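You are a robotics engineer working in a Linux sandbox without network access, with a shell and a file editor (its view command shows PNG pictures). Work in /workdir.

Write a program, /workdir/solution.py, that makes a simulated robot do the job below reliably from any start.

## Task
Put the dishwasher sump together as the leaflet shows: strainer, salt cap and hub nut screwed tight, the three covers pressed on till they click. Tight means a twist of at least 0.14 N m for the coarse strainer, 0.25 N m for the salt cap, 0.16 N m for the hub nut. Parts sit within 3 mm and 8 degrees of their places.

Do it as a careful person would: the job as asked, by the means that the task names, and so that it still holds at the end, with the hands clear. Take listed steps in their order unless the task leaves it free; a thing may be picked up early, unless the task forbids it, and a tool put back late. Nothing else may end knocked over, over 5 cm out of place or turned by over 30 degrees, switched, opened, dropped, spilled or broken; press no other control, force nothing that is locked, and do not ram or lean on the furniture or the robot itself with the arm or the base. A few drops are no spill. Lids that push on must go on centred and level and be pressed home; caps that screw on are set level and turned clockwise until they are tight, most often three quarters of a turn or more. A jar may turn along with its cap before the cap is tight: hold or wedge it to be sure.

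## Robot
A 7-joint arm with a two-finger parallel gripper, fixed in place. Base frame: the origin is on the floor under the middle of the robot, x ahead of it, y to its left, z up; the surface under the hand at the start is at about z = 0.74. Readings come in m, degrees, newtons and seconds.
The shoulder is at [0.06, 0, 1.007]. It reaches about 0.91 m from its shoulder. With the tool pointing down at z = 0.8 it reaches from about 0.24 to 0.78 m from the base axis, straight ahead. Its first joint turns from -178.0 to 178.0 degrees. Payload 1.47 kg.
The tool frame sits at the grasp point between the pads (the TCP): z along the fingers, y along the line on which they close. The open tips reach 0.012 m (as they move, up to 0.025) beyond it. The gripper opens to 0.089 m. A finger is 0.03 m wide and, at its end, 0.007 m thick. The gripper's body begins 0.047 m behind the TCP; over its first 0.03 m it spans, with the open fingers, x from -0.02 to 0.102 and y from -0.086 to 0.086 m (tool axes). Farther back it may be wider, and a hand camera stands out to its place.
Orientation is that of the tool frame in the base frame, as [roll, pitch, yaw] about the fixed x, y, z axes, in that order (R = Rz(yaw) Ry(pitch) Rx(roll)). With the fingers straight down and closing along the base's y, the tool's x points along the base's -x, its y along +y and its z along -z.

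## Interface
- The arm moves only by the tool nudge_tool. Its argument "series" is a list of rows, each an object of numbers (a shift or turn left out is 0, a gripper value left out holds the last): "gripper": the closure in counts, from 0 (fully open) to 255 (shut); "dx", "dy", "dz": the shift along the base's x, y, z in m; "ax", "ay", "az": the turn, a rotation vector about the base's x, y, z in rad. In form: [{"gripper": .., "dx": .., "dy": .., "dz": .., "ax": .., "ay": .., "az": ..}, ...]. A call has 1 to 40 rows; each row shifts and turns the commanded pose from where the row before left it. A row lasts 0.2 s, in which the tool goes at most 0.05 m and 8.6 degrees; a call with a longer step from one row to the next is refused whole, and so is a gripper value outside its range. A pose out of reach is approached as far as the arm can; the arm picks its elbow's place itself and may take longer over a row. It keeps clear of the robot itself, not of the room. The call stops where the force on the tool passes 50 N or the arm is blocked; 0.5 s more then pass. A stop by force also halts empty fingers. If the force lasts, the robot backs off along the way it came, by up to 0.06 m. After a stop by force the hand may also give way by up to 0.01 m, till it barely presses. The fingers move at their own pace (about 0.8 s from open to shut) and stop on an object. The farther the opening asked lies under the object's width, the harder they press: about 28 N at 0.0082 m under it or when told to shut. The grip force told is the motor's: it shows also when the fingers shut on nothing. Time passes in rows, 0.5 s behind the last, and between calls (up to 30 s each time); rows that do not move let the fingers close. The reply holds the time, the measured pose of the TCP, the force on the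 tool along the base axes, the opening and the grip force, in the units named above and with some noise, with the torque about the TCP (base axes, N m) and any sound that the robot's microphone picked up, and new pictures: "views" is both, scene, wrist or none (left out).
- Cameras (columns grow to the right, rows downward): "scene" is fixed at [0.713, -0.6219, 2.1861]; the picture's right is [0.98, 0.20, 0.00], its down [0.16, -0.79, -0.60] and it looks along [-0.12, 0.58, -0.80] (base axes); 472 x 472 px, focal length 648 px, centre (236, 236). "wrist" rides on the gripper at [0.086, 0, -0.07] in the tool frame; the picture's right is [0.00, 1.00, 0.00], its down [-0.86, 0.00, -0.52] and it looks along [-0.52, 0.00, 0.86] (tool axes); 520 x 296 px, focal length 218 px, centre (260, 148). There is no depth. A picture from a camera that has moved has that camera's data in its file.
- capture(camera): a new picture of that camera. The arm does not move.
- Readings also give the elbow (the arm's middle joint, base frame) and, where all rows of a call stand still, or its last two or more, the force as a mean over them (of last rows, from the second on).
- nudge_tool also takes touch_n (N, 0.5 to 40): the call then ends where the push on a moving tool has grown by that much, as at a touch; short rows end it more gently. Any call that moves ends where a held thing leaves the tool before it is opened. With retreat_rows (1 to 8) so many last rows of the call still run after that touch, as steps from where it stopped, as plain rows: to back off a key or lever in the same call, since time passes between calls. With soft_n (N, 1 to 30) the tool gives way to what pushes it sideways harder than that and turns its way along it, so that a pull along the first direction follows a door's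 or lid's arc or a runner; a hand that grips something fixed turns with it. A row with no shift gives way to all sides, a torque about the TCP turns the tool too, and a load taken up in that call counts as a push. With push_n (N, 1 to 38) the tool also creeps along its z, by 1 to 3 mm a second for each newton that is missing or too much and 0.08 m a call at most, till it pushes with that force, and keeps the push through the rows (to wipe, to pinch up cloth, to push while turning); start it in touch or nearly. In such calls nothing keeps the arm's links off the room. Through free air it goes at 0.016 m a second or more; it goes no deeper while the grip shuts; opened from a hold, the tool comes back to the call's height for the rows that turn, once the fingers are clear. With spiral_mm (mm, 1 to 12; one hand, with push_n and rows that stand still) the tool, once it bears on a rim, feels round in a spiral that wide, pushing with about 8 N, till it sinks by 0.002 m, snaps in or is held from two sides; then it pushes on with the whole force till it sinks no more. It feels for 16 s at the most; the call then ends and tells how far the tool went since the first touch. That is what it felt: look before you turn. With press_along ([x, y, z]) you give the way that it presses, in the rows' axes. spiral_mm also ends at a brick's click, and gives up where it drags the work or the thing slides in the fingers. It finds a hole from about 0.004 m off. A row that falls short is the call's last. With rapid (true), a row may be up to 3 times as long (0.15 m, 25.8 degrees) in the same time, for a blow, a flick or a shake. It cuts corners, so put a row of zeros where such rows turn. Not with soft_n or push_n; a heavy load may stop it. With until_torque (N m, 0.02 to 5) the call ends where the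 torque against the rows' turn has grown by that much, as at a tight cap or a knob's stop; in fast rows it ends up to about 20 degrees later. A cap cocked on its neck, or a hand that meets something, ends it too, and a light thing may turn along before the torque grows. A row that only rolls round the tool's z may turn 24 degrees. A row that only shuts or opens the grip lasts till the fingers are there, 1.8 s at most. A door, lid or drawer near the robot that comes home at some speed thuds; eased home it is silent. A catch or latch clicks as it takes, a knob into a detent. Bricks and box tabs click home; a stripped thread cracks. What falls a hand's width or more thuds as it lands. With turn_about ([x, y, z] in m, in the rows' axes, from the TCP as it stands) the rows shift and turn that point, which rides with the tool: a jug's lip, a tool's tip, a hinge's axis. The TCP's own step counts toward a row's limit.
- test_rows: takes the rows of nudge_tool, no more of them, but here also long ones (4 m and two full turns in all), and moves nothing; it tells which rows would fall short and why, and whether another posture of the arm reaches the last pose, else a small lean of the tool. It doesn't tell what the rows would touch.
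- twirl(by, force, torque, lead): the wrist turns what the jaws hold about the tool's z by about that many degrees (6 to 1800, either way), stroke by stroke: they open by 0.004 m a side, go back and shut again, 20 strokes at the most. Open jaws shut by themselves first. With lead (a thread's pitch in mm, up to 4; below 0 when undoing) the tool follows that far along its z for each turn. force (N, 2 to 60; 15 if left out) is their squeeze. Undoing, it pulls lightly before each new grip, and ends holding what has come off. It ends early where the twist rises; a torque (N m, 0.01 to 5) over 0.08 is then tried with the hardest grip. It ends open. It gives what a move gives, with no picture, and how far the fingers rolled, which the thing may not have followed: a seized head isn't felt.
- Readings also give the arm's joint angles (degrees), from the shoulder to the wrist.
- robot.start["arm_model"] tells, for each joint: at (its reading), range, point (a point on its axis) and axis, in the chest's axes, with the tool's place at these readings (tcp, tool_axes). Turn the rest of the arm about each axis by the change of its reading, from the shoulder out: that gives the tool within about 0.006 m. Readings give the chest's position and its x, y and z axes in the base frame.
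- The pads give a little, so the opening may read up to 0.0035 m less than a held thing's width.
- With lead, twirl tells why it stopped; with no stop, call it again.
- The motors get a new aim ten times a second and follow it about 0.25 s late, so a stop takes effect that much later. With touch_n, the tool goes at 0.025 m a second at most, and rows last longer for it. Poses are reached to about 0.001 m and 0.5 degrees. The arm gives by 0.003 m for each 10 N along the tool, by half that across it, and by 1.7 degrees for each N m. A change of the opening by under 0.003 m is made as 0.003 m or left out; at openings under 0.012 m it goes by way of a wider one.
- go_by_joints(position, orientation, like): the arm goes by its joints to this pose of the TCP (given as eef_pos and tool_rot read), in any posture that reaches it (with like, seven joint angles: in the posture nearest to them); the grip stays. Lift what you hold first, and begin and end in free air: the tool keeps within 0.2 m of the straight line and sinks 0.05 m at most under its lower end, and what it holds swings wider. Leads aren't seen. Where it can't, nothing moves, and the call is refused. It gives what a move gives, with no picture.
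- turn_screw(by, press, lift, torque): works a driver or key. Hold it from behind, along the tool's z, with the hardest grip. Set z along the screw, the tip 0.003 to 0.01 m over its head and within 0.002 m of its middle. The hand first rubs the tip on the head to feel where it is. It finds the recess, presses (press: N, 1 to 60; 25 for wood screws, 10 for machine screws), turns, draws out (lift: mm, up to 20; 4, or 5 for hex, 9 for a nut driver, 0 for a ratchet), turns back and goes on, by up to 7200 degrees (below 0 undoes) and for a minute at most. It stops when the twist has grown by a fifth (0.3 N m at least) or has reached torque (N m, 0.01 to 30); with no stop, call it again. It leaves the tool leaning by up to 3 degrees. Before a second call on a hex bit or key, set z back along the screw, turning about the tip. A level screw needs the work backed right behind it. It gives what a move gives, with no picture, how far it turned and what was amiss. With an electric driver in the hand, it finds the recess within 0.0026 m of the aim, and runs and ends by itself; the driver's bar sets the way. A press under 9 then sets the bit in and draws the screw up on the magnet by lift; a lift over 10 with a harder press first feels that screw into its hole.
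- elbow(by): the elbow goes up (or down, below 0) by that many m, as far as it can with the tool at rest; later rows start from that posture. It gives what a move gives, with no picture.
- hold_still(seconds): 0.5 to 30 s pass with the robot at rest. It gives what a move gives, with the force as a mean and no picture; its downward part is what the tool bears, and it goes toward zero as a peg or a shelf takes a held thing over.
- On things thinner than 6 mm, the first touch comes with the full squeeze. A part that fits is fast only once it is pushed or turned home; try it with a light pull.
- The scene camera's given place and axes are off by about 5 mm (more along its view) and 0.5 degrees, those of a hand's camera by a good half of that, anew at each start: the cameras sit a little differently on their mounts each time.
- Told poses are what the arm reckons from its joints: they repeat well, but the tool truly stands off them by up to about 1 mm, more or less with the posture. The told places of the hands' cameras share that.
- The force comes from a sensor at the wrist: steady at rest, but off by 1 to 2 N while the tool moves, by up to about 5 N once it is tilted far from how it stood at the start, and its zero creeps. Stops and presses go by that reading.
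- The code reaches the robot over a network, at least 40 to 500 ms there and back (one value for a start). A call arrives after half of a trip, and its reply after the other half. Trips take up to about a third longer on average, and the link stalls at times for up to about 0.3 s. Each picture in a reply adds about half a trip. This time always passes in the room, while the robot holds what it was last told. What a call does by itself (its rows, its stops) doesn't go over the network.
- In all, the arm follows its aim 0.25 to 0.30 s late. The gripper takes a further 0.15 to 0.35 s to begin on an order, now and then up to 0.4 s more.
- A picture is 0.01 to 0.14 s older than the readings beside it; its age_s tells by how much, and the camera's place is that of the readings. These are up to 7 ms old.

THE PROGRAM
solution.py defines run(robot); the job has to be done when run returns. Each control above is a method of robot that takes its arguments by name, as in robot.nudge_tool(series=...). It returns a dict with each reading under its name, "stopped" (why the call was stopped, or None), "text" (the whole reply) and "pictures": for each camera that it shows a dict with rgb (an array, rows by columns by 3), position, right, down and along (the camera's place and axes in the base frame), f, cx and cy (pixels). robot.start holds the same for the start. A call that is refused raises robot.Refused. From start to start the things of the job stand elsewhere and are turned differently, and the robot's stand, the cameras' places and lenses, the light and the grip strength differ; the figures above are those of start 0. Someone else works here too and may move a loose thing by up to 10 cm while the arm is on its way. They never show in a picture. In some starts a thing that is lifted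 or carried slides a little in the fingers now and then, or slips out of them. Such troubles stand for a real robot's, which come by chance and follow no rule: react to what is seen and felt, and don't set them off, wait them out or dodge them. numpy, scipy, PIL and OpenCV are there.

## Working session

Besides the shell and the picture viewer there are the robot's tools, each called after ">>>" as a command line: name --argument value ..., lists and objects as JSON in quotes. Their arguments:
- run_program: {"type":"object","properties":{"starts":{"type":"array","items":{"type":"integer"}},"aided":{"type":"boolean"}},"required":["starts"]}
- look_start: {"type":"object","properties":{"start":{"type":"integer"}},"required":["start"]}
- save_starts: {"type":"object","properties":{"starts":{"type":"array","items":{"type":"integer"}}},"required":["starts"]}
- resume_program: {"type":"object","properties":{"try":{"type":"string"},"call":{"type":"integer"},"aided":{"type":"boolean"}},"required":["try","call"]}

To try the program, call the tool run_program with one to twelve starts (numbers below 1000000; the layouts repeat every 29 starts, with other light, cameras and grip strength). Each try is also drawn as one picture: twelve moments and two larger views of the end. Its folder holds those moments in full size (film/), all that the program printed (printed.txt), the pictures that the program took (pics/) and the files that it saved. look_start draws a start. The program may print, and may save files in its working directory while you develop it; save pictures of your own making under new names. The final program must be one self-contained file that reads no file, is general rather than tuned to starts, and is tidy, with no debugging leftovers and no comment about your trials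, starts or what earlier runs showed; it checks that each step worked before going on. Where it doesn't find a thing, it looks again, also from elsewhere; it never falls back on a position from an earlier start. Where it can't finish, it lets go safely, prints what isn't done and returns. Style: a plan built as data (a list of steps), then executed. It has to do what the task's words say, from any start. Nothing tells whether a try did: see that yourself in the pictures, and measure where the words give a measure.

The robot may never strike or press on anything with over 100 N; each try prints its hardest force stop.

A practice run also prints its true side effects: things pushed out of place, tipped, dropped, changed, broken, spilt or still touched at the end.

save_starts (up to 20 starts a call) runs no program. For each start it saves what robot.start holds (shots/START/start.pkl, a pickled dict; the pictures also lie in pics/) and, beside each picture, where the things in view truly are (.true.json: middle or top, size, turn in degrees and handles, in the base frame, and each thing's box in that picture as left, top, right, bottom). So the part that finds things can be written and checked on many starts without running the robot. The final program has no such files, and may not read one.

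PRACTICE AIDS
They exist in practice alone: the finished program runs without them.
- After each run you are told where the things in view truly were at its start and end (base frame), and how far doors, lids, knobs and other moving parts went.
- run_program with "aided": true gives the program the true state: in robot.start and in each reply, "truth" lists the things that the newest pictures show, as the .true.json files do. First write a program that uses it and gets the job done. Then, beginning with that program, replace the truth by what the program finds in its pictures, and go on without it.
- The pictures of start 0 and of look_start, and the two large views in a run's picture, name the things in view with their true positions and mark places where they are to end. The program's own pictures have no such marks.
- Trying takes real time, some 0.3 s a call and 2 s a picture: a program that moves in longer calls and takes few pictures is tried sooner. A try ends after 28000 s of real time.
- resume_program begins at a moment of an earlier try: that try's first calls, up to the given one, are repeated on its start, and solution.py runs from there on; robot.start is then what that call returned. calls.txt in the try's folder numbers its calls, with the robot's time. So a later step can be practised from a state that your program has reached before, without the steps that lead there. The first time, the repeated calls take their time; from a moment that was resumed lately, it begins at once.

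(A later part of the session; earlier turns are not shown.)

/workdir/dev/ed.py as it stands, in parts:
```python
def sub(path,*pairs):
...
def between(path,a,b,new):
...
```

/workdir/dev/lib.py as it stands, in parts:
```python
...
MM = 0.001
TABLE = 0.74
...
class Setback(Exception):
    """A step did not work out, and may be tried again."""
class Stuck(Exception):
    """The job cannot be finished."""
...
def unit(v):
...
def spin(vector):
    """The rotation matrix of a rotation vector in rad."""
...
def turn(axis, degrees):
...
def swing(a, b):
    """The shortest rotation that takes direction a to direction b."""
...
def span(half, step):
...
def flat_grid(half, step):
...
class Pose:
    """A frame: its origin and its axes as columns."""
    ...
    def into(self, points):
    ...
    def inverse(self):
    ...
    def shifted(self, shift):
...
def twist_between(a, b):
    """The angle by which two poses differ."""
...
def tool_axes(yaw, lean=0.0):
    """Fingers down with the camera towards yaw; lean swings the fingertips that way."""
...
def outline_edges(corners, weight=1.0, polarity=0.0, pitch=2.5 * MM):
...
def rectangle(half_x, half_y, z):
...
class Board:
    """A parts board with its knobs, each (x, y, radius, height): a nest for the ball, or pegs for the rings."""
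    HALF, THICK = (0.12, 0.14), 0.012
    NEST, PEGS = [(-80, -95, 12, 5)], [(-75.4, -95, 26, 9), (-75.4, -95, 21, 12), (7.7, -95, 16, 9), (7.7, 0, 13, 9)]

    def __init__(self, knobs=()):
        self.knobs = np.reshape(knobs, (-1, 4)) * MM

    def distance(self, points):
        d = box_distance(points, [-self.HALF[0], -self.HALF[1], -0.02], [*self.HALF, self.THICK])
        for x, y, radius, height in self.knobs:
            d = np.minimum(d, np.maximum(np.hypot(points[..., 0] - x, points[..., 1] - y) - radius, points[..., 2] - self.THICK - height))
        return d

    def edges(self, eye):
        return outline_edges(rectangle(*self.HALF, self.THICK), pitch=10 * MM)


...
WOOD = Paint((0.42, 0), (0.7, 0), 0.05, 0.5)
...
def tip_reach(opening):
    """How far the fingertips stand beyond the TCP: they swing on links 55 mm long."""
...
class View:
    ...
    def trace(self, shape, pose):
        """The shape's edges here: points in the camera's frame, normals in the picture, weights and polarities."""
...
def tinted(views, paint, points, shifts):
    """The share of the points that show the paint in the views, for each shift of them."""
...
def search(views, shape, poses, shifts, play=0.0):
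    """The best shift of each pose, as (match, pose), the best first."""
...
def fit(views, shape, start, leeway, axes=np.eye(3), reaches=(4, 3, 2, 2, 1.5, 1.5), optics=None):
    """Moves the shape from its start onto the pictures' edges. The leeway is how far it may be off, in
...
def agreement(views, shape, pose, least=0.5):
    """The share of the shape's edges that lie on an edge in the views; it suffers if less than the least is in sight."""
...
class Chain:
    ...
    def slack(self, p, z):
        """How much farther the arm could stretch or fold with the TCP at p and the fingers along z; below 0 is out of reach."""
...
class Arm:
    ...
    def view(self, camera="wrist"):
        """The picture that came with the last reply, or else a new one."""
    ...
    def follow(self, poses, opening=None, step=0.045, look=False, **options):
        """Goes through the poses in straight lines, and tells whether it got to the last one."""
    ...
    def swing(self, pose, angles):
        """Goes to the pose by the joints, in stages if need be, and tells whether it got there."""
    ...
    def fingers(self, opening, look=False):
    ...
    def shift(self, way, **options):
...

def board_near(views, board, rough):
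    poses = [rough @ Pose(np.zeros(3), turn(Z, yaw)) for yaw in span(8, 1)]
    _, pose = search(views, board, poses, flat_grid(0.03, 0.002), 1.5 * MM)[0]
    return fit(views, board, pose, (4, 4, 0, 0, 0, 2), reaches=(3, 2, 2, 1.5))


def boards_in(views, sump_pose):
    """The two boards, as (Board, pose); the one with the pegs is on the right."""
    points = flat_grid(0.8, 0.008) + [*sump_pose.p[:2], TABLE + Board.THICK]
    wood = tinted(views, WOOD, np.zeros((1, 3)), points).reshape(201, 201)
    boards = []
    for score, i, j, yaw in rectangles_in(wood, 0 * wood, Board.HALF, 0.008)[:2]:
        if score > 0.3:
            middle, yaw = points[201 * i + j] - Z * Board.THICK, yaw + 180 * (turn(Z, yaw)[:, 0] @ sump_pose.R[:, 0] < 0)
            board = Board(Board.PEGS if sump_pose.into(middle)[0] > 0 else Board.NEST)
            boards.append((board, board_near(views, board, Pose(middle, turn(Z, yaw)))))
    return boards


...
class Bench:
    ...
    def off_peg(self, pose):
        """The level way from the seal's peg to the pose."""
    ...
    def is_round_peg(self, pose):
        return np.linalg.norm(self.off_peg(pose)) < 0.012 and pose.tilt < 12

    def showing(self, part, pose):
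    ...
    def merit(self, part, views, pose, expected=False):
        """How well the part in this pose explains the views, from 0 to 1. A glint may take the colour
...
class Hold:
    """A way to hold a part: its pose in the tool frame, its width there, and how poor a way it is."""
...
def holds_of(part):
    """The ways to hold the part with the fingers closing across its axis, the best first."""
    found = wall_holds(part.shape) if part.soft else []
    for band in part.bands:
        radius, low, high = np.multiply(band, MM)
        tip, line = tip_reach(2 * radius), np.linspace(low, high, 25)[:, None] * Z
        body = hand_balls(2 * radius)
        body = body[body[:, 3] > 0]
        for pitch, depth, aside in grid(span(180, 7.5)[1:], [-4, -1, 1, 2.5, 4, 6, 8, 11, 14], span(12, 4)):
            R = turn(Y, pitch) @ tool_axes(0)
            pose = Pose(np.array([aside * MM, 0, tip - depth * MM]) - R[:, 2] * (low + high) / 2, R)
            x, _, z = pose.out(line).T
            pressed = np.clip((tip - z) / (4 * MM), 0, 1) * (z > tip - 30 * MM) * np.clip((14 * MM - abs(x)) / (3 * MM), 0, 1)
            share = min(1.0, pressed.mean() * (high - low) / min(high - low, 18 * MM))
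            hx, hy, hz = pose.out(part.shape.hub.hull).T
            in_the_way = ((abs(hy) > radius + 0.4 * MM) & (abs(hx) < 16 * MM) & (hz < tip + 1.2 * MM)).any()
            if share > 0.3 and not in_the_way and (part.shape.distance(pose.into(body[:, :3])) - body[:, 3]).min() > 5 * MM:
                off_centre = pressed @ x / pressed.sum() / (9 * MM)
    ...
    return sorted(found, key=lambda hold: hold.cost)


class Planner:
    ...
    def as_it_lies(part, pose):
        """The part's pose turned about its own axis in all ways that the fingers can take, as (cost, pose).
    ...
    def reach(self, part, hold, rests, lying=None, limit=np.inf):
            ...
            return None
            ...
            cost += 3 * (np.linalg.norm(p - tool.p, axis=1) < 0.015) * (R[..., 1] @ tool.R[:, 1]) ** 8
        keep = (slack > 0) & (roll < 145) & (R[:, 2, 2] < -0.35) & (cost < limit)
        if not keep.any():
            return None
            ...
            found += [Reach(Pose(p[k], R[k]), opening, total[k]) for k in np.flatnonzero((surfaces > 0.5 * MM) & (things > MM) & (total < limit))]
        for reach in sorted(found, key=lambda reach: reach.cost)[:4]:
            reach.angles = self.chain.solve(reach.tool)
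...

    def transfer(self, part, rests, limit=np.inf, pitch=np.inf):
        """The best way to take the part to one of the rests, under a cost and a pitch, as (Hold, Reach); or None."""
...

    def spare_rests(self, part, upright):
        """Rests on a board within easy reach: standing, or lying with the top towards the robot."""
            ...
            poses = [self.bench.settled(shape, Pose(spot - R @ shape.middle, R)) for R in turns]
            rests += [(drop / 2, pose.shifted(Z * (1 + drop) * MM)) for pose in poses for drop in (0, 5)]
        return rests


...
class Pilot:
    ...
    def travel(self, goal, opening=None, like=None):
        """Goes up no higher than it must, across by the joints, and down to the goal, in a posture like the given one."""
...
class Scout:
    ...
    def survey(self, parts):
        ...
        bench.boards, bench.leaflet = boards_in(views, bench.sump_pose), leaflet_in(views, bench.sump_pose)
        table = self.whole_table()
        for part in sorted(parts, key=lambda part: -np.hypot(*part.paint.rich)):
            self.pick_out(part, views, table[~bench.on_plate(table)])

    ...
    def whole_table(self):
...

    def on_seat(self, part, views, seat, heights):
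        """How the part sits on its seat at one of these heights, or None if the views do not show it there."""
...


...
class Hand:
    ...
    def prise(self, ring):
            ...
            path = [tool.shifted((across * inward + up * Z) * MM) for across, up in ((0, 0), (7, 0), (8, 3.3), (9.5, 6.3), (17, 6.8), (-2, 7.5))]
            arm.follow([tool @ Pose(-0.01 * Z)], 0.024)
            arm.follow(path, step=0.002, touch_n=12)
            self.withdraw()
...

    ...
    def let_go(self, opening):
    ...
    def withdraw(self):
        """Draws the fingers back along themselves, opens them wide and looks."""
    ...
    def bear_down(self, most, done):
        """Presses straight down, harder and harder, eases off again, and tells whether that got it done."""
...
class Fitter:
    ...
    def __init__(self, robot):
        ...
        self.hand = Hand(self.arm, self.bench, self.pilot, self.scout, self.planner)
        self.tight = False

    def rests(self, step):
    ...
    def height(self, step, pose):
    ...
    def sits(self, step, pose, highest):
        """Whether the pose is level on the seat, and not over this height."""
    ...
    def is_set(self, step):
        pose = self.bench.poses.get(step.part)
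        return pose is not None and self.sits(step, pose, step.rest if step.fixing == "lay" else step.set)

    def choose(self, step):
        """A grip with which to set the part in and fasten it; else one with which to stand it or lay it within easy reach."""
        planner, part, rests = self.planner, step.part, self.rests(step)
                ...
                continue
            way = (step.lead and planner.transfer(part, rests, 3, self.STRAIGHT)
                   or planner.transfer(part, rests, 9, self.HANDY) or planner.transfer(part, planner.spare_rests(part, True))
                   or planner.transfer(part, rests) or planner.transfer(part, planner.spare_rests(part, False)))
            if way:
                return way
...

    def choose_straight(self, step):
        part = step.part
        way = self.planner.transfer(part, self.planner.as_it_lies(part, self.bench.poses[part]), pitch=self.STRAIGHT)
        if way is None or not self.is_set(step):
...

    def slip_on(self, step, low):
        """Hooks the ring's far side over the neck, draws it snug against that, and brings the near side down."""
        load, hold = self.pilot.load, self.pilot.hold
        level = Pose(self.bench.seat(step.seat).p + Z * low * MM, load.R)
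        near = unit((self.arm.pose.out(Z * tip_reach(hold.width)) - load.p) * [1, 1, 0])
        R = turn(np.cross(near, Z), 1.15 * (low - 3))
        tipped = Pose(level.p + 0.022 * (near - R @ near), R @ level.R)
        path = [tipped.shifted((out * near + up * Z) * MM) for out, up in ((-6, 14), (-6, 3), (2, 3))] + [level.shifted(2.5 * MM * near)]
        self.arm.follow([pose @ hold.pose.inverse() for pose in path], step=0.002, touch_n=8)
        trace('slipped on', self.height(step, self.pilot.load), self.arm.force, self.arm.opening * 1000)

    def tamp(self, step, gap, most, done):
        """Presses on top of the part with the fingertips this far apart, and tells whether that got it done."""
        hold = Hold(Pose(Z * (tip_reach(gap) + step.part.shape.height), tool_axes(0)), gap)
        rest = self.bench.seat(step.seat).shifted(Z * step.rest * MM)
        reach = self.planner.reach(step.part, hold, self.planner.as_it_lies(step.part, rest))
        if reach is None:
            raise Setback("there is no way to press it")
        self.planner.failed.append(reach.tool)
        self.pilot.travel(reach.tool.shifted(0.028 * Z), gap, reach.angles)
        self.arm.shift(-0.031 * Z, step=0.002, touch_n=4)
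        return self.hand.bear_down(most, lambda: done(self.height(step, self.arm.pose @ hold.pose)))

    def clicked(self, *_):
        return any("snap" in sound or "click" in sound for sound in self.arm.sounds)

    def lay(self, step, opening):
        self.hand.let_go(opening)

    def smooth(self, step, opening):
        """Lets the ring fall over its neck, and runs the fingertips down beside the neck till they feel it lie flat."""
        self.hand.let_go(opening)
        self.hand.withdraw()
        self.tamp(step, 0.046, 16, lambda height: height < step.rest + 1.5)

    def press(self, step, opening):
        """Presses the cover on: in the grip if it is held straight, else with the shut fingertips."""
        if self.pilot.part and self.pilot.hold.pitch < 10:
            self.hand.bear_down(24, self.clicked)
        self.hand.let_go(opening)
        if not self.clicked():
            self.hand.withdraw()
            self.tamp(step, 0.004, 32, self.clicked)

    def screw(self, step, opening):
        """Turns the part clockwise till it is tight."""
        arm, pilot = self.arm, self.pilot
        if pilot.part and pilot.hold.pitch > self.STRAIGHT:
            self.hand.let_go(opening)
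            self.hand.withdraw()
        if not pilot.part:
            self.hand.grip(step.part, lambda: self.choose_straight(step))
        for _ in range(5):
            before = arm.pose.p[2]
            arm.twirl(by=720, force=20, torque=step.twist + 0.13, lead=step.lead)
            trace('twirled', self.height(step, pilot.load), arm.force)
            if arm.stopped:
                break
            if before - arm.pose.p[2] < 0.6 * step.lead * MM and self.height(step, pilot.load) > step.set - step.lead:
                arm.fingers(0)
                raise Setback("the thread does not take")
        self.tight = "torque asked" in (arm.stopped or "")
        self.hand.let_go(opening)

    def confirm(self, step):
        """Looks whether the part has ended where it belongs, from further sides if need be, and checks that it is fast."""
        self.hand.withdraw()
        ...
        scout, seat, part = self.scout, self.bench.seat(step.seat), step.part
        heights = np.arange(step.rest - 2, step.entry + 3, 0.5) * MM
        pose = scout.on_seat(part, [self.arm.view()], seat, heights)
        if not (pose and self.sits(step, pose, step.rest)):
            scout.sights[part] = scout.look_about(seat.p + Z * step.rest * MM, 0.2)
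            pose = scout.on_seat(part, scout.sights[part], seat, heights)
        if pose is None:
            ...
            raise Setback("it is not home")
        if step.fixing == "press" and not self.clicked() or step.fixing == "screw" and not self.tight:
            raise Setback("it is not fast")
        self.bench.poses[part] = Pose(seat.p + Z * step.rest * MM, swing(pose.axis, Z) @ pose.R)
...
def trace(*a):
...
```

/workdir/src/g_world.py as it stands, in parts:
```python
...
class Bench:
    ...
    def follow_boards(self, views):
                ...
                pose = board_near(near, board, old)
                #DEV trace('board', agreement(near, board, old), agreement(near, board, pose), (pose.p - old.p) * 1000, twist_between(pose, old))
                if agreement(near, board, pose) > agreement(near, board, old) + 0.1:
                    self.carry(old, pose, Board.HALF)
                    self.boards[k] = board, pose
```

```bash
cd /workdir && cat src/a_head.py src/d_vision.py; cat dev/off.py dev/resume.py dev/lg.sh dev/ed.py
```

```text
"""Assembles the dishwasher sump in the order of its leaflet.

The hand camera is calibrated on the sump, and each part is found by fitting its outline to the
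pictures. It is then gripped, measured in the hand, set in by touch, fastened and checked.
Lengths are in m and angles in degrees; tables of shapes are in mm.
"""
from dataclasses import dataclass, field
from functools import cache

import cv2
import numpy as np
from scipy import ndimage
from scipy.spatial import ConvexHull
from scipy.spatial.transform import Rotation

MM = 0.001
TABLE = 0.74
X, Y, Z = np.eye(3)


class Setback(Exception):
    """A step did not work out, and may be tried again."""


class Stuck(Exception):
    """The job cannot be finished."""


# ------------------------------------------------------------------ geometry

def unit(v):
    return v / np.maximum(np.linalg.norm(v, axis=-1, keepdims=True), 1e-12)


def spin(vector):
    """The rotation matrix of a rotation vector in rad."""
    return cv2.Rodrigues(np.asarray(vector, float))[0]


def turn(axis, degrees):
    return spin(np.radians(degrees) * np.asarray(axis, float))


def rotation_vector(matrix):
    return Rotation.from_matrix(matrix).as_rotvec()


def angle_between(a, b):
    return float(np.degrees(np.arccos(np.clip(unit(a) @ unit(b), -1, 1))))


def swing(a, b):
    """The shortest rotation that takes direction a to direction b."""
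    axis = np.cross(a, b)
    if np.linalg.norm(axis) < 1e-9:
        axis = np.cross(a, X if abs(a[0]) < 0.9 else Y)
    return turn(unit(axis), angle_between(a, b))


def heading(v):
    return float(np.degrees(np.arctan2(v[1], v[0])))


def wrap(degrees):
    return (degrees + 180) % 360 - 180


def grid(*axes):
    return np.stack(np.meshgrid(*axes, indexing="ij"), -1).reshape(-1, len(axes))


def span(half, step):
    return step * np.arange(-round(half / step), round(half / step) + 1)


def flat_grid(half, step):
    return grid(span(half, step), span(half, step), [0.0])


@dataclass
class Pose:
    """A frame: its origin and its axes as columns."""
    p: np.ndarray
    R: np.ndarray = field(default_factory=lambda: np.eye(3))

    def __matmul__(self, other):
        return Pose(self.out(other.p), self.R @ other.R)

    def out(self, points):
        return np.asarray(points) @ self.R.T + self.p

    def into(self, points):
        return (np.asarray(points) - self.p) @ self.R

    def inverse(self):
        return Pose(-self.p @ self.R, self.R.T)

    def shifted(self, shift):
        return Pose(self.p + shift, self.R)

    @property
    def axis(self):
        return self.R[:, 2]

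    @property
    def tilt(self):
        return angle_between(self.axis, Z)


def twist_between(a, b):
    """The angle by which two poses differ."""
    return float(np.degrees(np.linalg.norm(rotation_vector(a.R @ b.R.T))))


def tool_axes(yaw, lean=0.0):
    """Fingers down with the camera towards yaw; lean swings the fingertips that way."""
    return turn(Z, yaw) @ turn(Y, -lean) @ np.diag([1.0, -1.0, -1.0])


# ------------------------------------------------------------------ pictures

def tip_reach(opening):
    """How far the fingertips stand beyond the TCP: they swing on links 55 mm long."""
    return np.sqrt(0.055 ** 2 - (opening / 2 - 0.009) ** 2) - 0.030


def finger_blocks(opening):
    """The corners of four convex blocks that hold the fingers and their links, in the tool frame."""
    tip, blocks = tip_reach(opening), []
    for side in (1, -1):
        for rows in (((0, 0, 7, 15), (-14, 0, 10.5, 15), (-45, 0, 14, 15)), ((-42, 0, 16, 15), (-55, 0, 23, 16), (-85, -10, 30, 16))):
            blocks.append(np.array([[i * half * MM, side * (opening / 2 + y * MM), tip + z * MM]
                                    for z, inner, outer, half in rows for y in (inner, outer) for i in (1, -1)]))
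    return blocks


@dataclass
class Optics:
    """What is learnt about a camera: its true seat in its told frame, and how it shows the sump's grey."""
    seat: Pose = field(default_factory=lambda: Pose(np.zeros(3)))
    grey: np.ndarray = field(default_factory=lambda: np.full(3, 75.0))


class View:
    """A picture with its camera."""
    OPPONENT = np.array([[1 / 3, 1 / 3, 1 / 3], [0.799, 0.122, -0.921], [-0.602, 0.993, -0.391]], np.float32)

    def __init__(self, picture, optics, tool=None, opening=None):
        self.optics, self.tool = optics, tool
        self.told = Pose(np.array(picture["position"], float), np.column_stack([picture[k] for k in ("right", "down", "along")]))
        self.f, self.centre = picture["f"], np.array([picture["cx"], picture["cy"]]) - 0.5
        self.rgb = cv2.GaussianBlur(np.asarray(picture["rgb"], np.float32), (0, 0), 0.6)
        balanced = ((self.rgb + 2) / (optics.grey + 2)).astype(np.float32)
        self.signal = balanced @ self.OPPONENT.T * np.float32([1, 1.2, 2])
        self.colour = np.dstack([self.signal[..., 0], np.log(cv2.GaussianBlur(balanced, (0, 0), 0.7)) @ self.OPPONENT[1:].T])
        self.open = np.zeros(self.rgb.shape[:2], np.uint8)
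        self.open[3:-3, 3:-3] = 1
        self.maps, self.seated = {}, (None, None)
        if tool is not None:
            for block in finger_blocks(opening):
                self.cover(tool.out(block))

    @property
    def camera(self):
        if self.seated[0] is not self.optics.seat:
            self.seated = self.optics.seat, self.told @ self.optics.seat
        return self.seated[1]

    def pixels(self, local):
        return local[..., :2] / np.maximum(local[..., 2:], 0.01) * self.f + self.centre

    def project(self, points):
        return self.pixels(self.camera.into(points))

    def cover(self, points):
        """Rules out the part of the picture that the convex hull of these points hides."""
        hull = cv2.convexHull(self.project(points).round().astype(np.int32))
        cv2.fillConvexPoly(self.open, hull, 0)
        cv2.polylines(self.open, [hull], True, 0, 7)
        self.maps = {}

    def look_up(self, image, uv):
        column = np.clip(uv[..., 0] + 0.5, 0, image.shape[1] - 1).astype(np.intp)
        return image[np.clip(uv[..., 1] + 0.5, 0, image.shape[0] - 1).astype(np.intp), column]

    def shows(self, points):
        return self.look_up(self.open, self.project(points)) > 0

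    def grain(self, blur):
        """Per pixel: cosine and sine of twice the edge's direction, times how distinct the edge is; and 1 if in sight."""
        if blur not in self.maps:
            soft = cv2.GaussianBlur(self.signal, (0, 0), 0.6)
            gy, gx = np.gradient(soft, axis=(0, 1)) / (soft[..., :1] + 0.27)
            power = (gx * gx + gy * gy).sum(2) + 0.014 ** 2
            maps = np.dstack([(gx * gx - gy * gy).sum(2) / power, (2 * gx * gy).sum(2) / power, np.ones_like(power)])
            self.maps[blur] = (cv2.GaussianBlur(maps, (0, 0), blur) if blur else maps) * self.open[..., None]
        return self.maps[blur]

    def likeness(self, paint):
        """Per pixel: how well its colour suits the paint; and 1 if in sight."""
        if paint not in self.maps:
            self.maps[paint] = np.dstack([paint.likeness(self.colour) * self.open, self.open]).astype(np.float16)
        return self.maps[paint]

    def trace(self, shape, pose):
        """The shape's edges here: points in the camera's frame, normals in the picture, weights and polarities."""
        camera = self.camera
        rows = shape.edges(pose.into(camera.p))
        local = camera.into(pose.out(rows[:, :3]))
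        along = self.pixels(local + 1e-4 * rows[:, 3:6] @ (camera.R.T @ pose.R).T) - self.pixels(local)
        return local, unit(along[:, ::-1] * [-1, 1]), rows[:, 6], rows[:, 7]

    def nearest_edges(self, uv, normals, polarity, reach):
        """For each point, the distance along its normal to the likeliest edge, and that edge's contrast."""
        t = span(reach + 1, 0.5)
        at = (uv[:, None] + t[:, None] * normals[:, None]).astype(np.float32)
        line = cv2.remap(self.signal, at[..., 0], at[..., 1], cv2.INTER_CUBIC, borderMode=cv2.BORDER_REPLICATE)
        change, t = line[:, 2:] - line[:, :-2], t[1:-1]
        slope = np.where(polarity[:, None] == 0, np.linalg.norm(change, axis=2), -polarity[:, None] * change[..., 0])
        before, here, after = slope[:, :-2], slope[:, 1:-1], slope[:, 2:]
        contrast = np.where((here >= before) & (here > after), np.maximum(here, 0), 0) / (line[..., 0].mean(1)[:, None] + 0.27)
        best = np.argmax(np.sqrt(contrast) * np.exp(-(t[1:-1] / reach) ** 2), 1)
        pick = np.arange(len(uv)), best
        finer = 0.5 * (before[pick] - after[pick]) / np.minimum(before[pick] - 2 * here[pick] + after[pick], -1e-6)
        return t[1:-1][best] + 0.5 * np.clip(finer, -1, 1), contrast[pick]


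def facing(views, point, most):
    """The views that show the point best."""
    near = [view for view in views if view.camera.into(point)[2] > 0.03 and view.shows(point + 0.02 * grid([-1, 1], [-1, 1], [0])).sum() > 1]
    return sorted(near, key=lambda view: np.linalg.norm(view.camera.p - point))[:most]


def match(views, shape, pose, shifts, play=0.0):
    """How well the shape's edges show in the views (up to 1), for each shift of its pose, give or take play."""
    total, seen, whole = np.zeros(len(shifts)), np.zeros(len(shifts)), 1e-9
    for view in views:
        local, normals, weight, _ = view.trace(shape, pose)
        if len(local):
            local, (nx, ny), weight = (a[..., ::1 + len(local) // 64] for a in (local.T, normals.T, weight))
            blur = min(4, round(2 * play * view.f / max(local[2].mean(), 0.05)) / 2)
            found = view.look_up(view.grain(blur), view.pixels(np.float32(local.T) + np.float32(shifts @ view.camera.R)[:, None]))
            total += (found[..., 0] @ (weight * (nx * nx - ny * ny)) + found[..., 1] @ (weight * 2 * nx * ny)) * np.sqrt(1 + (blur / 2.5) ** 2)
            seen += found[..., 2] @ weight
            whole = max(whole, weight.sum())
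    return total / np.maximum(seen, 0.8 * np.clip(len(views), 1, 2) * whole)


def tinted(views, paint, points, shifts):
    """The share of the points that show the paint in the views, for each shift of them."""
    found = np.zeros((len(shifts), 2))
    for view in views:
        camera = view.camera
        uv = view.pixels(np.float32(camera.into(points)) + np.float32(shifts @ camera.R)[:, None])
        found += view.look_up(view.likeness(paint), uv).mean(1, dtype=np.float32)
    return found[:, 0] / np.maximum(found[:, 1], 0.5)


def search(views, shape, poses, shifts, play=0.0):
    """The best shift of each pose, as (match, pose), the best first."""
    found = []
    for pose in poses:
        score = match(views, shape, pose, shifts, play)
        found.append((float(score.max()), pose.shifted(shifts[score.argmax()])))
    return sorted(found, key=lambda item: -item[0])


def edge_equations(view, shape, pose, pivot, reach):
    """Offsets to the picture's edges in pixels, their weights, and how they change as the shape
    shifts and turns about the pivot (base axes) or the camera does (its own axes)."""
    local, normals, weight, polarity = view.trace(shape, pose)
    keep = view.look_up(view.open, view.pixels(local)) > 0
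    if not keep.any():
        return np.zeros(0), np.zeros(0), np.zeros((0, 12))
    local, normals, weight, polarity = local[keep], normals[keep], weight[keep], polarity[keep]
    offset, contrast = view.nearest_edges(view.pixels(local), normals, polarity, reach)
    slope = view.f / local[:, 2:] * np.column_stack([normals, -(normals * local[:, :2]).sum(1) / local[:, 2]])
    camera = view.camera
    pull = slope @ camera.R.T
    rows = np.hstack([pull, np.cross(camera.out(local) - pivot, pull), -slope, -np.cross(local, slope)])
    return offset, weight * contrast ** 2 / (contrast ** 2 + 0.025 ** 2), rows


def fit(views, shape, start, leeway, axes=np.eye(3), reaches=(4, 3, 2, 2, 1.5, 1.5), optics=None):
    """Moves the shape from its start onto the pictures' edges. The leeway is how far it may be off, in
    mm along and degrees about the given axes. With optics, the camera's seat is fitted as well."""
    sigma = np.concatenate([np.multiply(leeway[:3], MM), np.radians(leeway[3:]), [3 * MM] * 3, np.radians([0.4] * 3)])
    n = 12 if optics else 6
    frame = np.kron(np.eye(4), axes)
    frame[6:, 6:] = np.eye(6)
    middle = getattr(shape, "middle", np.zeros(3))
    pose, state = start, np.zeros(12)
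    if optics:
        state[6:] = np.concatenate([optics.seat.p, rotation_vector(optics.seat.R)])
    for reach in reaches if views else ():
        offset, weight, rows = (np.concatenate(a) for a in zip(*(edge_equations(v, shape, pose, pose.out(middle), reach) for v in views)))
        rows, step, stiffness = (rows @ frame)[:, :n], np.zeros(n), 1 / np.maximum(sigma[:n], 1e-7) ** 2
        for _ in range(4):
            w = weight / (1 + ((offset - rows @ step) / (0.3 * reach)) ** 2)
            step = np.linalg.solve((rows.T * w) @ rows + np.diag(stiffness), (rows.T * w) @ offset - stiffness * state[:n])
        state[:n] += step
        R = spin(axes @ state[3:6]) @ start.R
        pose = Pose(start.out(middle) + axes @ state[:3] - R @ middle, R)
        if optics:
            optics.seat = Pose(state[6:9].copy(), spin(state[9:]))
    return pose


def agreement(views, shape, pose, least=0.5):
    """The share of the shape's edges that lie on an edge in the views; it suffers if less than the least is in sight."""
    hits, seen, whole = 0.0, 0.0, 1e-9
    for view in views:
        local, normals, weight, polarity = view.trace(shape, pose)
        uv = view.pixels(local)
        if len(uv):
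            offset, contrast = view.nearest_edges(uv, normals, polarity, 2)
            grain = view.look_up(view.grain(0), uv + offset[:, None] * normals)
            nx, ny = normals.T
            aligned = grain[:, 0] * (nx * nx - ny * ny) + grain[:, 1] * 2 * nx * ny
            hits += weight @ (np.exp(-(offset / 1.1) ** 2) * (contrast > 0) * np.clip(1.3 * aligned, 0, 1))
            seen += weight @ grain[:, 2]
            whole = max(whole, weight.sum())
    return hits / max(seen, least * whole)

"""offline fitter at a checkpoint: f=at(run,step)"""
import sys;sys.path.insert(0,'/workdir/dev')
from t1 import *
import lib,base64
def at(run,k):
    L=pickle.load(open(f'/workdir/runs/{run}/log.pkl','rb')); K=pickle.load(open(f'/workdir/runs/{run}/kept.pkl','rb'))
    n,_,d=[x for x in K if x[1]=='state' and x[2]['k']==k][0]
    class R: start=d['start']
    f=Fitter(R); d=dict(d); d.pop('start'); lib.RESUME=base64.b64encode(pickle.dumps(d)); lib.resume(f); lib.RESUME=None
    f.L,f.K,f.n=L,K,n
    return f
BY={p.name:p for p in PARTS}
"""python dev/resume.py run step [stop]: builds solution.py to resume that run at that step; prints the call number"""
import sys,pickle,base64,os
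run,k=sys.argv[1],int(sys.argv[2])
n,_,d=[x for x in pickle.load(open(f'/workdir/runs/{run}/kept.pkl','rb')) if x[1]=='state' and x[2]['k']==k][0]
st=d.pop('start'); st={a:st[a] for a in ('arm_model','chest position','chest axes','eef_pos','tool_rot')}
open('/tmp/res.py','w').write(f"RESUME={base64.b64encode(pickle.dumps(d))!r}\nSTOP_AT={sys.argv[3] if len(sys.argv)>3 else 99}\n_C=Chain\nChain=lambda start:_C({st!r})\n")
os.system('python /workdir/dev/build.py /tmp/res.py dev/rec.py'); print('call',n)
#!/bin/bash
# dev/lg.sh run fromstep tostep [maxlines]
awk -v a=$2 -v b=$3 '/======== STEP/{k=$4; s=1} (s&&k>=a&&k<=b)||(!s&&a<0)' /workdir/runs/$1/log.txt | grep -v "travel" | sed -e 's/the force on the tool changed by as much as was ask.*/TOUCH/' -e 's/nudge_tool//' -e 's/  */ /g' -e 's/\[ /[/g' -e 's/ \]/]/g' | cut -c1-190 | head -${4:-80}
def sub(path,*pairs):
    path='/workdir/src/'+path+'.py'; s=open(path).read()
    for a,b in zip(pairs[::2],pairs[1::2]):
        assert s.count(a)==1,(path,a,s.count(a))
        s=s.replace(a,b)
    open(path,'w').write(s)
def between(path,a,b,new):
    path='/workdir/src/'+path+'.py'; s=open(path).read()
    assert s.count(a)==1,(path,a,s.count(a))
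    i=s.index(a); j=s.index(b,i) if b else len(s)
    open(path,'w').write(s[:i]+new+s[j:])
```

```bash
cd /workdir && cp -r src /tmp/src_032 && cat > /tmp/e1.py <<'EOF'
import sys;sys.path.insert(0,'/workdir/dev')
from ed import *
# 1 prise
sub('k_job','''            arm.follow([tool @ Pose(-0.01 * Z)], 0.024)
''','''            arm.fingers(0.024)
            arm.follow([tool @ Pose(-0.01 * Z)])
''')
# 2 boards
between('f_bench','def board_near','def boards_in','''def board_merit(views, board, pose):
    """How well the board's edges show, with wood inside them and none outside."""
    inside, outside = (tinted(views, WOOD, pose.out(outline_edges(rectangle(*np.add(Board.HALF, more), Board.THICK), pitch=10 * MM)[:, :3]), np.zeros((1, 3)))[0]
                       for more in (-6 * MM, 12 * MM))
    return agreement(views, board, pose) + inside - outside


def board_near(views, board, rough):
    poses = [rough @ Pose(np.zeros(3), turn(Z, yaw)) for yaw in span(8, 1)]
    found = [pose for half in (0.01, 0.03) for _, pose in search(views, board, poses, flat_grid(half, 0.002), 1.5 * MM)[:3]]
    return max((fit(views, board, pose, (4, 4, 0, 0, 0, 2), reaches=(3, 2, 2, 1.5)) for pose in found), key=lambda pose: board_merit(views, board, pose))


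''')
sub('g_world','''                #DEV trace('board', agreement(near, board, old), agreement(near, board, pose), (pose.p - old.p) * 1000, twist_between(pose, old))
                if agreement(near, board, pose) > agreement(near, board, old) + 0.1:
''','''                #DEV trace('board', board_merit(near, board, old), board_merit(near, board, pose), (pose.p - old.p) * 1000, twist_between(pose, old))
                if board_merit(near, board, pose) > board_merit(near, board, old) + 0.1 + np.linalg.norm(pose.p - old.p) / 0.1:
''','''        return np.linalg.norm(self.off_peg(pose)) < 0.012 and pose.tilt < 12
''','''        at_its_height = abs(pose.p[2] - TABLE - Board.THICK - self.PEG) < 2 * MM
        return pose.tilt < 12 and np.linalg.norm(self.off_peg(pose)) < (0.04 if at_its_height else 0.012)
''')
sub('b_shapes','(7.7, -95, 16, 9), (7.7, 0, 13, 9)]','(7.7, -95, 12, 9), (7.7, 0, 9.5, 9)]')
sub('j_scout','''        table = self.whole_table()
''','''        if not bench.boards:
            raise Stuck("the boards with the parts are nowhere to be seen")
        table = self.whole_table()
''')
sub('h_grips','np.clip((tip - z) / (4 * MM), 0, 1)','np.clip((tip - z) / (5 * MM), 0, 1)')
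# 3 slip_on
between('k_job','    def slip_on','    def clicked','''    def slip_on(self, step, low):
        """Hooks the ring's far side over the neck, draws it snug against that, and brings the near side down."""
        load, hold, inner = self.pilot.load, self.pilot.hold, step.part.shape.profile[0, 0]
        near = unit((self.arm.pose.out(Z * tip_reach(hold.width)) - load.p) * [1, 1, 0])
        path = []
        for out, near_side, far_side in ((-6, low + 14, 18), (-6, low + 3, 7), (2, low + 3, 7), (2.5, low, 10)):
            R = spin(np.cross(near, Z) * np.arcsin((near_side - far_side) * MM / (2 * inner)))
            foot = self.bench.seat(step.seat).p + (out * near + near_side * Z) * MM + inner * (near - R @ near)
            path.append(Pose(foot, R @ load.R) @ hold.pose.inverse())
        self.arm.follow(path, step=0.002, touch_n=8)
        #DEV trace('slipped on', self.height(step, self.pilot.load), self.arm.force, self.arm.opening * 1000)

    def touch_top(self, step, gap, height, rests):
        """Sets the fingertips down, this far apart, on what should be at this height over the part's foot."""
        reach = self.planner.reach(step.part, Hold(Pose(Z * (tip_reach(gap) + height), tool_axes(0)), gap), rests)
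        if reach is None:
            raise Setback("there is no way to press it")
        self.planner.failed.append(reach.tool)
        self.pilot.travel(reach.tool.shifted(0.028 * Z), gap, reach.angles)
        self.arm.shift(-0.031 * Z, step=0.002, touch_n=4)

''')
between('k_job','    def smooth','    def screw','''    def smooth(self, step, opening):
        """Lets the ring fall over its neck, wipes off what stays on the rim, and runs the fingertips down beside the neck till they feel it lie flat."""
        arm, ring, beside = self.arm, step.part, 0.046
        if self.pilot.part:
            self.hand.let_go(opening)
            self.hand.withdraw()
        known = self.bench.poses[ring]
        level = Pose(self.bench.seat(step.seat).p, swing(known.axis, Z) @ known.R)
        self.touch_top(step, 0.036, (step.entry + 1) * MM, [(8 * (1 - abs(pose.R[:, 1] @ level.R[:, 1])), pose) for _, pose in self.planner.as_it_lies(ring, level)])
        #DEV trace('on the rim', self.height(step, arm.pose @ Pose(Z * tip_reach(0.036))), arm.force)
        arm.follow([arm.pose.shifted(-MM * Z)], beside)

        def gap():
            return self.height(step, arm.pose @ Pose(Z * (tip_reach(beside) + ring.shape.height))) - step.rest

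        arm.shift(-(gap() + 5) * MM * Z, step=0.002, touch_n=4)
        self.fast = self.hand.bear_down(16, lambda: gap() < 1.5) and gap() > -2.5
        #DEV trace('smoothed', gap(), self.fast)

    def press(self, step, opening):
        """Presses the cover on: in the grip if it is held straight, else with the shut fingertips."""
        if self.pilot.part and self.pilot.hold.pitch < 10:
            self.hand.bear_down(24, self.clicked)
        self.hand.let_go(opening)
        if not self.clicked():
            self.hand.withdraw()
            self.touch_top(step, 0.004, step.part.shape.height, self.planner.as_it_lies(step.part, self.bench.seat(step.seat).shifted(Z * step.rest * MM)))
            self.hand.bear_down(32, self.clicked)
        self.fast = self.clicked()

''')
sub('k_job','def clicked(self, *_):','def clicked(self):','        self.tight = False\n','        self.fast = False\n',
 'self.tight = "torque asked"','self.fast = "torque asked"',
 '''    def lay(self, step, opening):
        self.hand.let_go(opening)
''','''    def lay(self, step, opening):
        self.hand.let_go(opening)
        self.fast = True
''',
'''        if step.fixing == "press" and not self.clicked() or step.fixing == "screw" and not self.tight:
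''','''        if not self.fast:
''',
'''        pose = self.bench.poses.get(step.part)
        return pose is not None and self.sits(step, pose, step.rest if step.fixing == "lay" else step.set)
''','''        pose = self.bench.poses.get(step.part)
        if pose and step.part.soft:
            return pose.tilt < 30 and np.linalg.norm(self.bench.seat(step.seat).into(pose.p)[:2]) < 6 * MM
        return pose is not None and self.sits(step, pose, step.rest if step.fixing == "lay" else step.set)
''',
'''        heights = np.arange(step.rest - 2, step.entry + 3, 0.5) * MM
        pose = scout.on_seat(part, [self.arm.view()], seat, heights)
''','''        ways = self.sittings(step)
        pose = scout.on_seat(part, [self.arm.view()], *ways)
''','pose = scout.on_seat(part, scout.sights[part], seat, heights)','pose = scout.on_seat(part, scout.sights[part], *ways)',
'''    def confirm(self, step):
''','''    def sittings(self, step):
        """How the part may sit on its seat: poses, rises of them in mm, and the leeway. A ring that was not felt to lie flat may hang on the neck."""
        seat, known, shape = self.bench.seat(step.seat), self.bench.poses[step.part], step.part.shape
        level = Pose(seat.p, swing(known.axis, Z) @ known.R)
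        if step.part.soft:
            hanging = [seat @ Pose(np.zeros(3), turn(Z, yaw)) @ Pose(np.array([0, -1.5, 8.5]) * MM, turn(X, 21)) for yaw in range(0, 360, 20)]
            return [level] if self.fast else hanging, np.zeros(1), (1.5, 1.5, 0.3, 1.5, 1.5, 0)
        poses = [level @ Pose(np.zeros(3), turn(Z, yaw)) for yaw in ((0,) if shape.hub is shape else span(90, 4))]
        return poses, np.arange(step.rest - 2, step.entry + 3, 0.5), (1, 1, 1, 4, 4, 5)

    def confirm(self, step):
''')
between('j_scout','    def on_seat',None,'''    def on_seat(self, part, views, poses, rises, leeway):
        """How the part sits, about in one of the poses raised by one of the rises; None if the views do not show it there."""
        shape = self.bench.showing(part, poses[0])
        _, pose = search(views, shape, poses, rises[:, None] * Z * MM, 0.3 * MM)[0]
        pose = fit(views, shape, pose, leeway)
        #DEV trace('ON SEAT', part.name, self.bench.merit(part, views, pose, True), self.bench.merit(part, views, pose), (pose.p - poses[0].p) * 1000, pose.tilt)
        return pose if self.bench.merit(part, views, pose, expected=True) > self.LIKELY else None
''')
# 5 planner
sub('h_grips','''        keep = (slack > 0) & (roll < 145)''','''        hover = np.minimum(self.chain.slack(p - 0.07 * R[..., 2], R[..., 2]), self.chain.slack(p + 0.06 * Z, R[..., 2]))
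        keep = (slack > 0) & (hover > -0.004) & (roll < 145)''','key=lambda reach: reach.cost)[:4]:','key=lambda reach: reach.cost)[:8]:',
'for drop in (0, 5)]','for drop in (0, 5, 10)]')
between('h_grips','    def transfer','    def spare_rests','''    def transfer(self, part, *wishes):
        """The best way to take the part for the first wish that can be met, as (Hold, Reach); or None.
        A wish is a list of rests to take it to, with bounds on the cost and on the pitch of the hold."""
        pose, takes = self.bench.poses[part], {}
        lies = self.as_it_lies(part, pose)
        for rests, limit, pitch in wishes:
            best = None
            for k, hold in enumerate(holds_of(part)):
                if hold.cost >= limit or hold.pitch >= pitch:
                    continue
                take, tried = takes.get(k, (None, 0))
                if take is None and tried < limit:
                    takes[k] = take, tried = self.reach(part, hold, lies, pose, limit - hold.cost), limit
                give = take and self.reach(part, hold, rests, None, limit - hold.cost - take.cost)
                if give:
                    best, limit = (hold, take), hold.cost + take.cost + give.cost - 0.1
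            if best:
                return best
        return None

''')
sub('k_job','''            way = (step.lead and planner.transfer(part, rests, 3, self.STRAIGHT)
                   or planner.transfer(part, rests, 9, self.HANDY) or planner.transfer(part, planner.spare_rests(part, True))
                   or planner.transfer(part, rests) or planner.transfer(part, planner.spare_rests(part, False)))
''','''            way = planner.transfer(part, (rests, 3 if step.lead else 0, self.STRAIGHT), (rests, 9, self.HANDY), (planner.spare_rests(part, True), np.inf, np.inf),
                                   (rests, np.inf, np.inf), (planner.spare_rests(part, False), np.inf, np.inf))
''','self.planner.transfer(part, self.planner.as_it_lies(part, self.bench.poses[part]), pitch=self.STRAIGHT)','self.planner.transfer(part, (self.planner.as_it_lies(part, self.bench.poses[part]), np.inf, self.STRAIGHT))')
EOF
python /tmp/e1.py && cat dev/rec.py && python dev/resume.py 032_start37 6 7
```

```text
import pickle as _pk, time as _tm, traceback as _tb
class _Rec:
    def __init__(s,r): s._r=r; s.start=r.start; s.Refused=r.Refused; s.log=[('start',{},r.start)]; s.tag=''; s.kept=[]; _REC[0]=s
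    def __getattr__(s,n):
        f=getattr(s._r,n)
        def g(**k):
            try: o=f(**k)
            except s.Refused as e:
                trace('   REFUSED',n,e); raise
            o['tag']=s.tag; s.log.append((n,k,o))
            known=('clock','eef_pos','tool_rot','contact_force','ft_torque','gripper_width','grasp_force','joint','elbow','chest','mean force','stopped in row','stops so far')
            extra=[l for l in o['text'].splitlines() if not l.startswith(known) and 'picture' not in l]
            opts={a:b for a,b in k.items() if a not in('series','position','orientation','like','views','press_along')}
            if 'eef_pos' in o and (extra or o['stopped'] or 'push_n' in opts):
                trace('   ',n,opts,'->',np.array(o['eef_pos'])*1000,'F',o.get('mean force',o['contact_force']),'Tz',o['ft_torque'][2],'w',o['gripper_width']*1000,o['grasp_force'],extra,(o['stopped'] or '')[:70].replace('stopped in ','').replace('the force on the tool changed by as much as was asked','TOUCH'))
            return o
        return g
_run=run
def run(robot):
    robot=_Rec(robot); t0=_tm.time(); c0=_tm.process_time()
    try: _run(robot)
    except Exception: trace(_tb.format_exc()); raise
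    finally:
        trace('wall',_tm.time()-t0,'cpu',_tm.process_time()-c0,'pics',sum('wrist' in o.get('pictures',{}) for _,_,o in robot.log))
        open('log.txt','w').write('\n'.join(_LINES)+'\n'); _pk.dump(robot.log,open('log.pkl','wb')); _pk.dump(robot.kept,open('kept.pkl','wb'))
call 162
```

>>> resume_program --try "032_start37" --call 162 --aided true

```text
start 37: the program ran to its end; ended at 444 s after 48 calls; force stops 0; side effects: none; picture: runs/033_start37/film.png
truly, at the start (base frame, m): dishwasher sump middle [0.539, 0.391, 0.811], turned -42.0 degrees; valve ball middle [0.319, 0.467, 0.762], turned 8.0 degrees; pump impeller middle [0.381, 0.33, 0.752], turned 142.0 degrees; mesh filter middle [0.298, 0.376, 0.759], turned -50.0 degrees; flood float middle [0.417, 0.722, 0.758], turned -47.0 degrees; salt cap seal middle [0.634, 0.151, 0.763], turned -50.0 degrees; bearing ring middle [0.687, 0.088, 0.763], turned -50.0 degrees; spray arm middle [0.873, 0.081, 0.759], turned -107.0 degrees; thrust washer middle [0.76, 0.149, 0.762], turned -50.0 degrees; valve cap middle [0.257, 0.646, 0.766], turned -48.0 degrees; pump cover middle [0.308, 0.59, 0.767], turned -48.0 degrees; coarse strainer middle [0.359, 0.535, 0.78], turned -153.0 degrees; float dome middle [0.095, 0.601, 0.76], turned -164.0 degrees; salt cap middle [0.472, 0.187, 0.751], turned -38.0 degrees; hub nut middle [0.73, 0.232, 0.762], turned 165.0 degrees; sump parts board middle [0.311, 0.587, 0.748], turned -48.0 degrees
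truly, at the end (base frame, m): dishwasher sump middle [0.539, 0.391, 0.811], turned -42.0 degrees; mesh filter middle [0.298, 0.376, 0.759], turned -50.0 degrees; flood float middle [0.653, 0.368, 0.789], turned 47.0 degrees; salt cap seal middle [0.579, 0.287, 0.78], turned -91.0 degrees; bearing ring middle [0.693, 0.086, 0.763], turned -50.0 degrees; spray arm middle [0.88, 0.08, 0.759], turned -110.0 degrees; thrust washer middle [0.765, 0.147, 0.762], turned -50.0 degrees; pump cover middle [0.5, 0.348, 0.794], turned -113.0 degrees; coarse strainer middle [0.359, 0.535, 0.78], turned -153.0 degrees; float dome middle [0.653, 0.368, 0.798], turned 153.0 degrees; salt cap middle [0.472, 0.187, 0.751], turned -38.0 degrees; hub nut middle [0.734, 0.23, 0.762], turned 166.0 degrees; spray arm board middle [0.76, 0.153, 0.752], turned -50.0 degrees; sump leaflet middle [0.732, 0.6, 0.873], turned -49.0 degrees; sump parts board middle [0.311, 0.587, 0.748], turned -48.0 degrees
```

```bash
cd /workdir && dev/lg.sh 033_start37 -1 20 40; python dev/resume.py 032_start47 6 7
```

```text
[0] ======== STEP 6 salt cap seal clock 346.60
[0] plan salt cap seal pitch 45.00 [0. 11.2 45.6] 0.00 0.62 24.00
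[3] close look salt cap seal 0.75 [0.1 -0.7 0.2] 0.00 0.00
[13] board 1.14 1.68 [4. -1.4 -0.] 0.60
[13] seen salt cap seal 0.77 [646.6 146.1 759.9] 9.14
[13] plan salt cap seal pitch 45.00 [0. 11.2 45.6] 0.00 0.92 24.00
[15] close look salt cap seal 0.63 [-0.2 0.4 0.8] 9.62 9.14
[25] board 1.54 1.68 [1.5 -0.1 -0.] 0.02
[25] seen salt cap seal 0.79 [658.9 144.5 760.7] 18.00
[25] plan salt cap seal pitch 18.00 [0. 22.3 29.1] 0 1.72 23.50
[27] close look salt cap seal 0.72 [-1.1 1. 0.] 18.00 18.00
[29] {'touch_n': 4} -> [636.3 148.1 789.7] F [-0.8, -0.4, 0.8] Tz 0.01 w 23.60 0.10 [] row 10: TOUCH
[31] gripped [-0.4 -0.3 -0.1] 10.10 9.50 27.20 [-0.5 -0.2 0.3]
[31] gauge salt cap seal 0.61 [-0. 0.4 -0.9] [-3.2 -0.1 -0.] 
[32] lifted True [-0.2 -0.1 -0.1]
[35] gauge salt cap seal 0.59 [0.5 0.2 0.7] [0.6 0.4 0.] 0.58 [0.8 0.1 0.6] [-0. 0.5 0.2] 
[35] sump now 0.66 [0.6 0.6 -0.] -0.09
[37] slipped on 13.86 [2.1 -2.1 -1.8] 9.70
[43] {'touch_n': 4} -> [580.3 285.7 818.5] F [-1.98, -1.15, 3.98] Tz 0.02 w 35.50 0.30 [] row 18: TOUCH
[43] on the rim 16.16 [-2. -1.1 4.]
[45] {'touch_n': 4} -> [579.8 285.8 805.4] F [-1.1, 0.2, 1.1] Tz 0.02 w 45.60 0.50 [] row 9: TOUCH
[46] smoothed 0.13 True
[48] sump now 0.76 [-0.4 -0.2 -0.] -0.09
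[48] ON SEAT salt cap seal 0.65 0.65 [0.7 0.9 -0.] 0.79
[48] ======== STEP 7 mesh filter clock 444.10
[48] wall 67.61 cpu 2.24 pics 15
call 133
```

>>> resume_program --try "032_start47" --call 133 --aided true

```text
start 47: the program ran to its end; ended at 455 s after 60 calls; force stops 0; side effects: none; picture: runs/034_start47/film.png
truly, at the start (base frame, m): dishwasher sump middle [0.548, 0.338, 0.811], turned -45.0 degrees; valve ball middle [0.364, 0.414, 0.762], turned -11.0 degrees; pump impeller middle [0.375, 0.269, 0.752], turned 159.0 degrees; mesh filter middle [0.288, 0.693, 0.765], turned 104.0 degrees; flood float middle [0.13, 0.51, 0.758], turned -130.0 degrees; salt cap seal middle [0.63, 0.093, 0.763], turned -45.0 degrees; bearing ring middle [0.689, 0.034, 0.763], turned -45.0 degrees; spray arm middle [0.799, 0.003, 0.761], turned 47.0 degrees; thrust washer middle [0.756, 0.101, 0.762], turned -45.0 degrees; valve cap middle [0.265, 0.584, 0.766], turned -46.0 degrees; pump cover middle [0.317, 0.53, 0.767], turned -46.0 degrees; coarse strainer middle [0.353, 0.211, 0.763], turned -168.0 degrees; float dome middle [0.165, 0.446, 0.76], turned -146.0 degrees; salt cap middle [0.479, 0.142, 0.751], turned 22.0 degrees; hub nut middle [0.823, 0.203, 0.762], turned -28.0 degrees; spray arm board middle [0.75, 0.107, 0.752], turned -45.0 degrees
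truly, at the end (base frame, m): dishwasher sump middle [0.548, 0.338, 0.811], turned -45.0 degrees; mesh filter middle [0.288, 0.693, 0.765], turned 104.0 degrees; flood float middle [0.661, 0.31, 0.789], turned -139.0 degrees; salt cap seal middle [0.584, 0.233, 0.78], turned -50.0 degrees; bearing ring middle [0.687, 0.042, 0.763], turned -47.0 degrees; spray arm middle [0.796, 0.008, 0.761], turned 45.0 degrees; thrust washer middle [0.756, 0.107, 0.762], turned -47.0 degrees; pump cover middle [0.507, 0.297, 0.794], turned -98.0 degrees; coarse strainer middle [0.353, 0.211, 0.763], turned -168.0 degrees; float dome middle [0.661, 0.31, 0.798], turned 169.0 degrees; salt cap middle [0.479, 0.142, 0.751], turned 22.0 degrees; hub nut middle [0.826, 0.207, 0.762], turned -30.0 degrees; spray arm board middle [0.75, 0.113, 0.752], turned -47.0 degrees; sump leaflet middle [0.757, 0.528, 0.873], turned -43.0 degrees; sump parts board middle [0.321, 0.526, 0.748], turned -46.0 degrees
```

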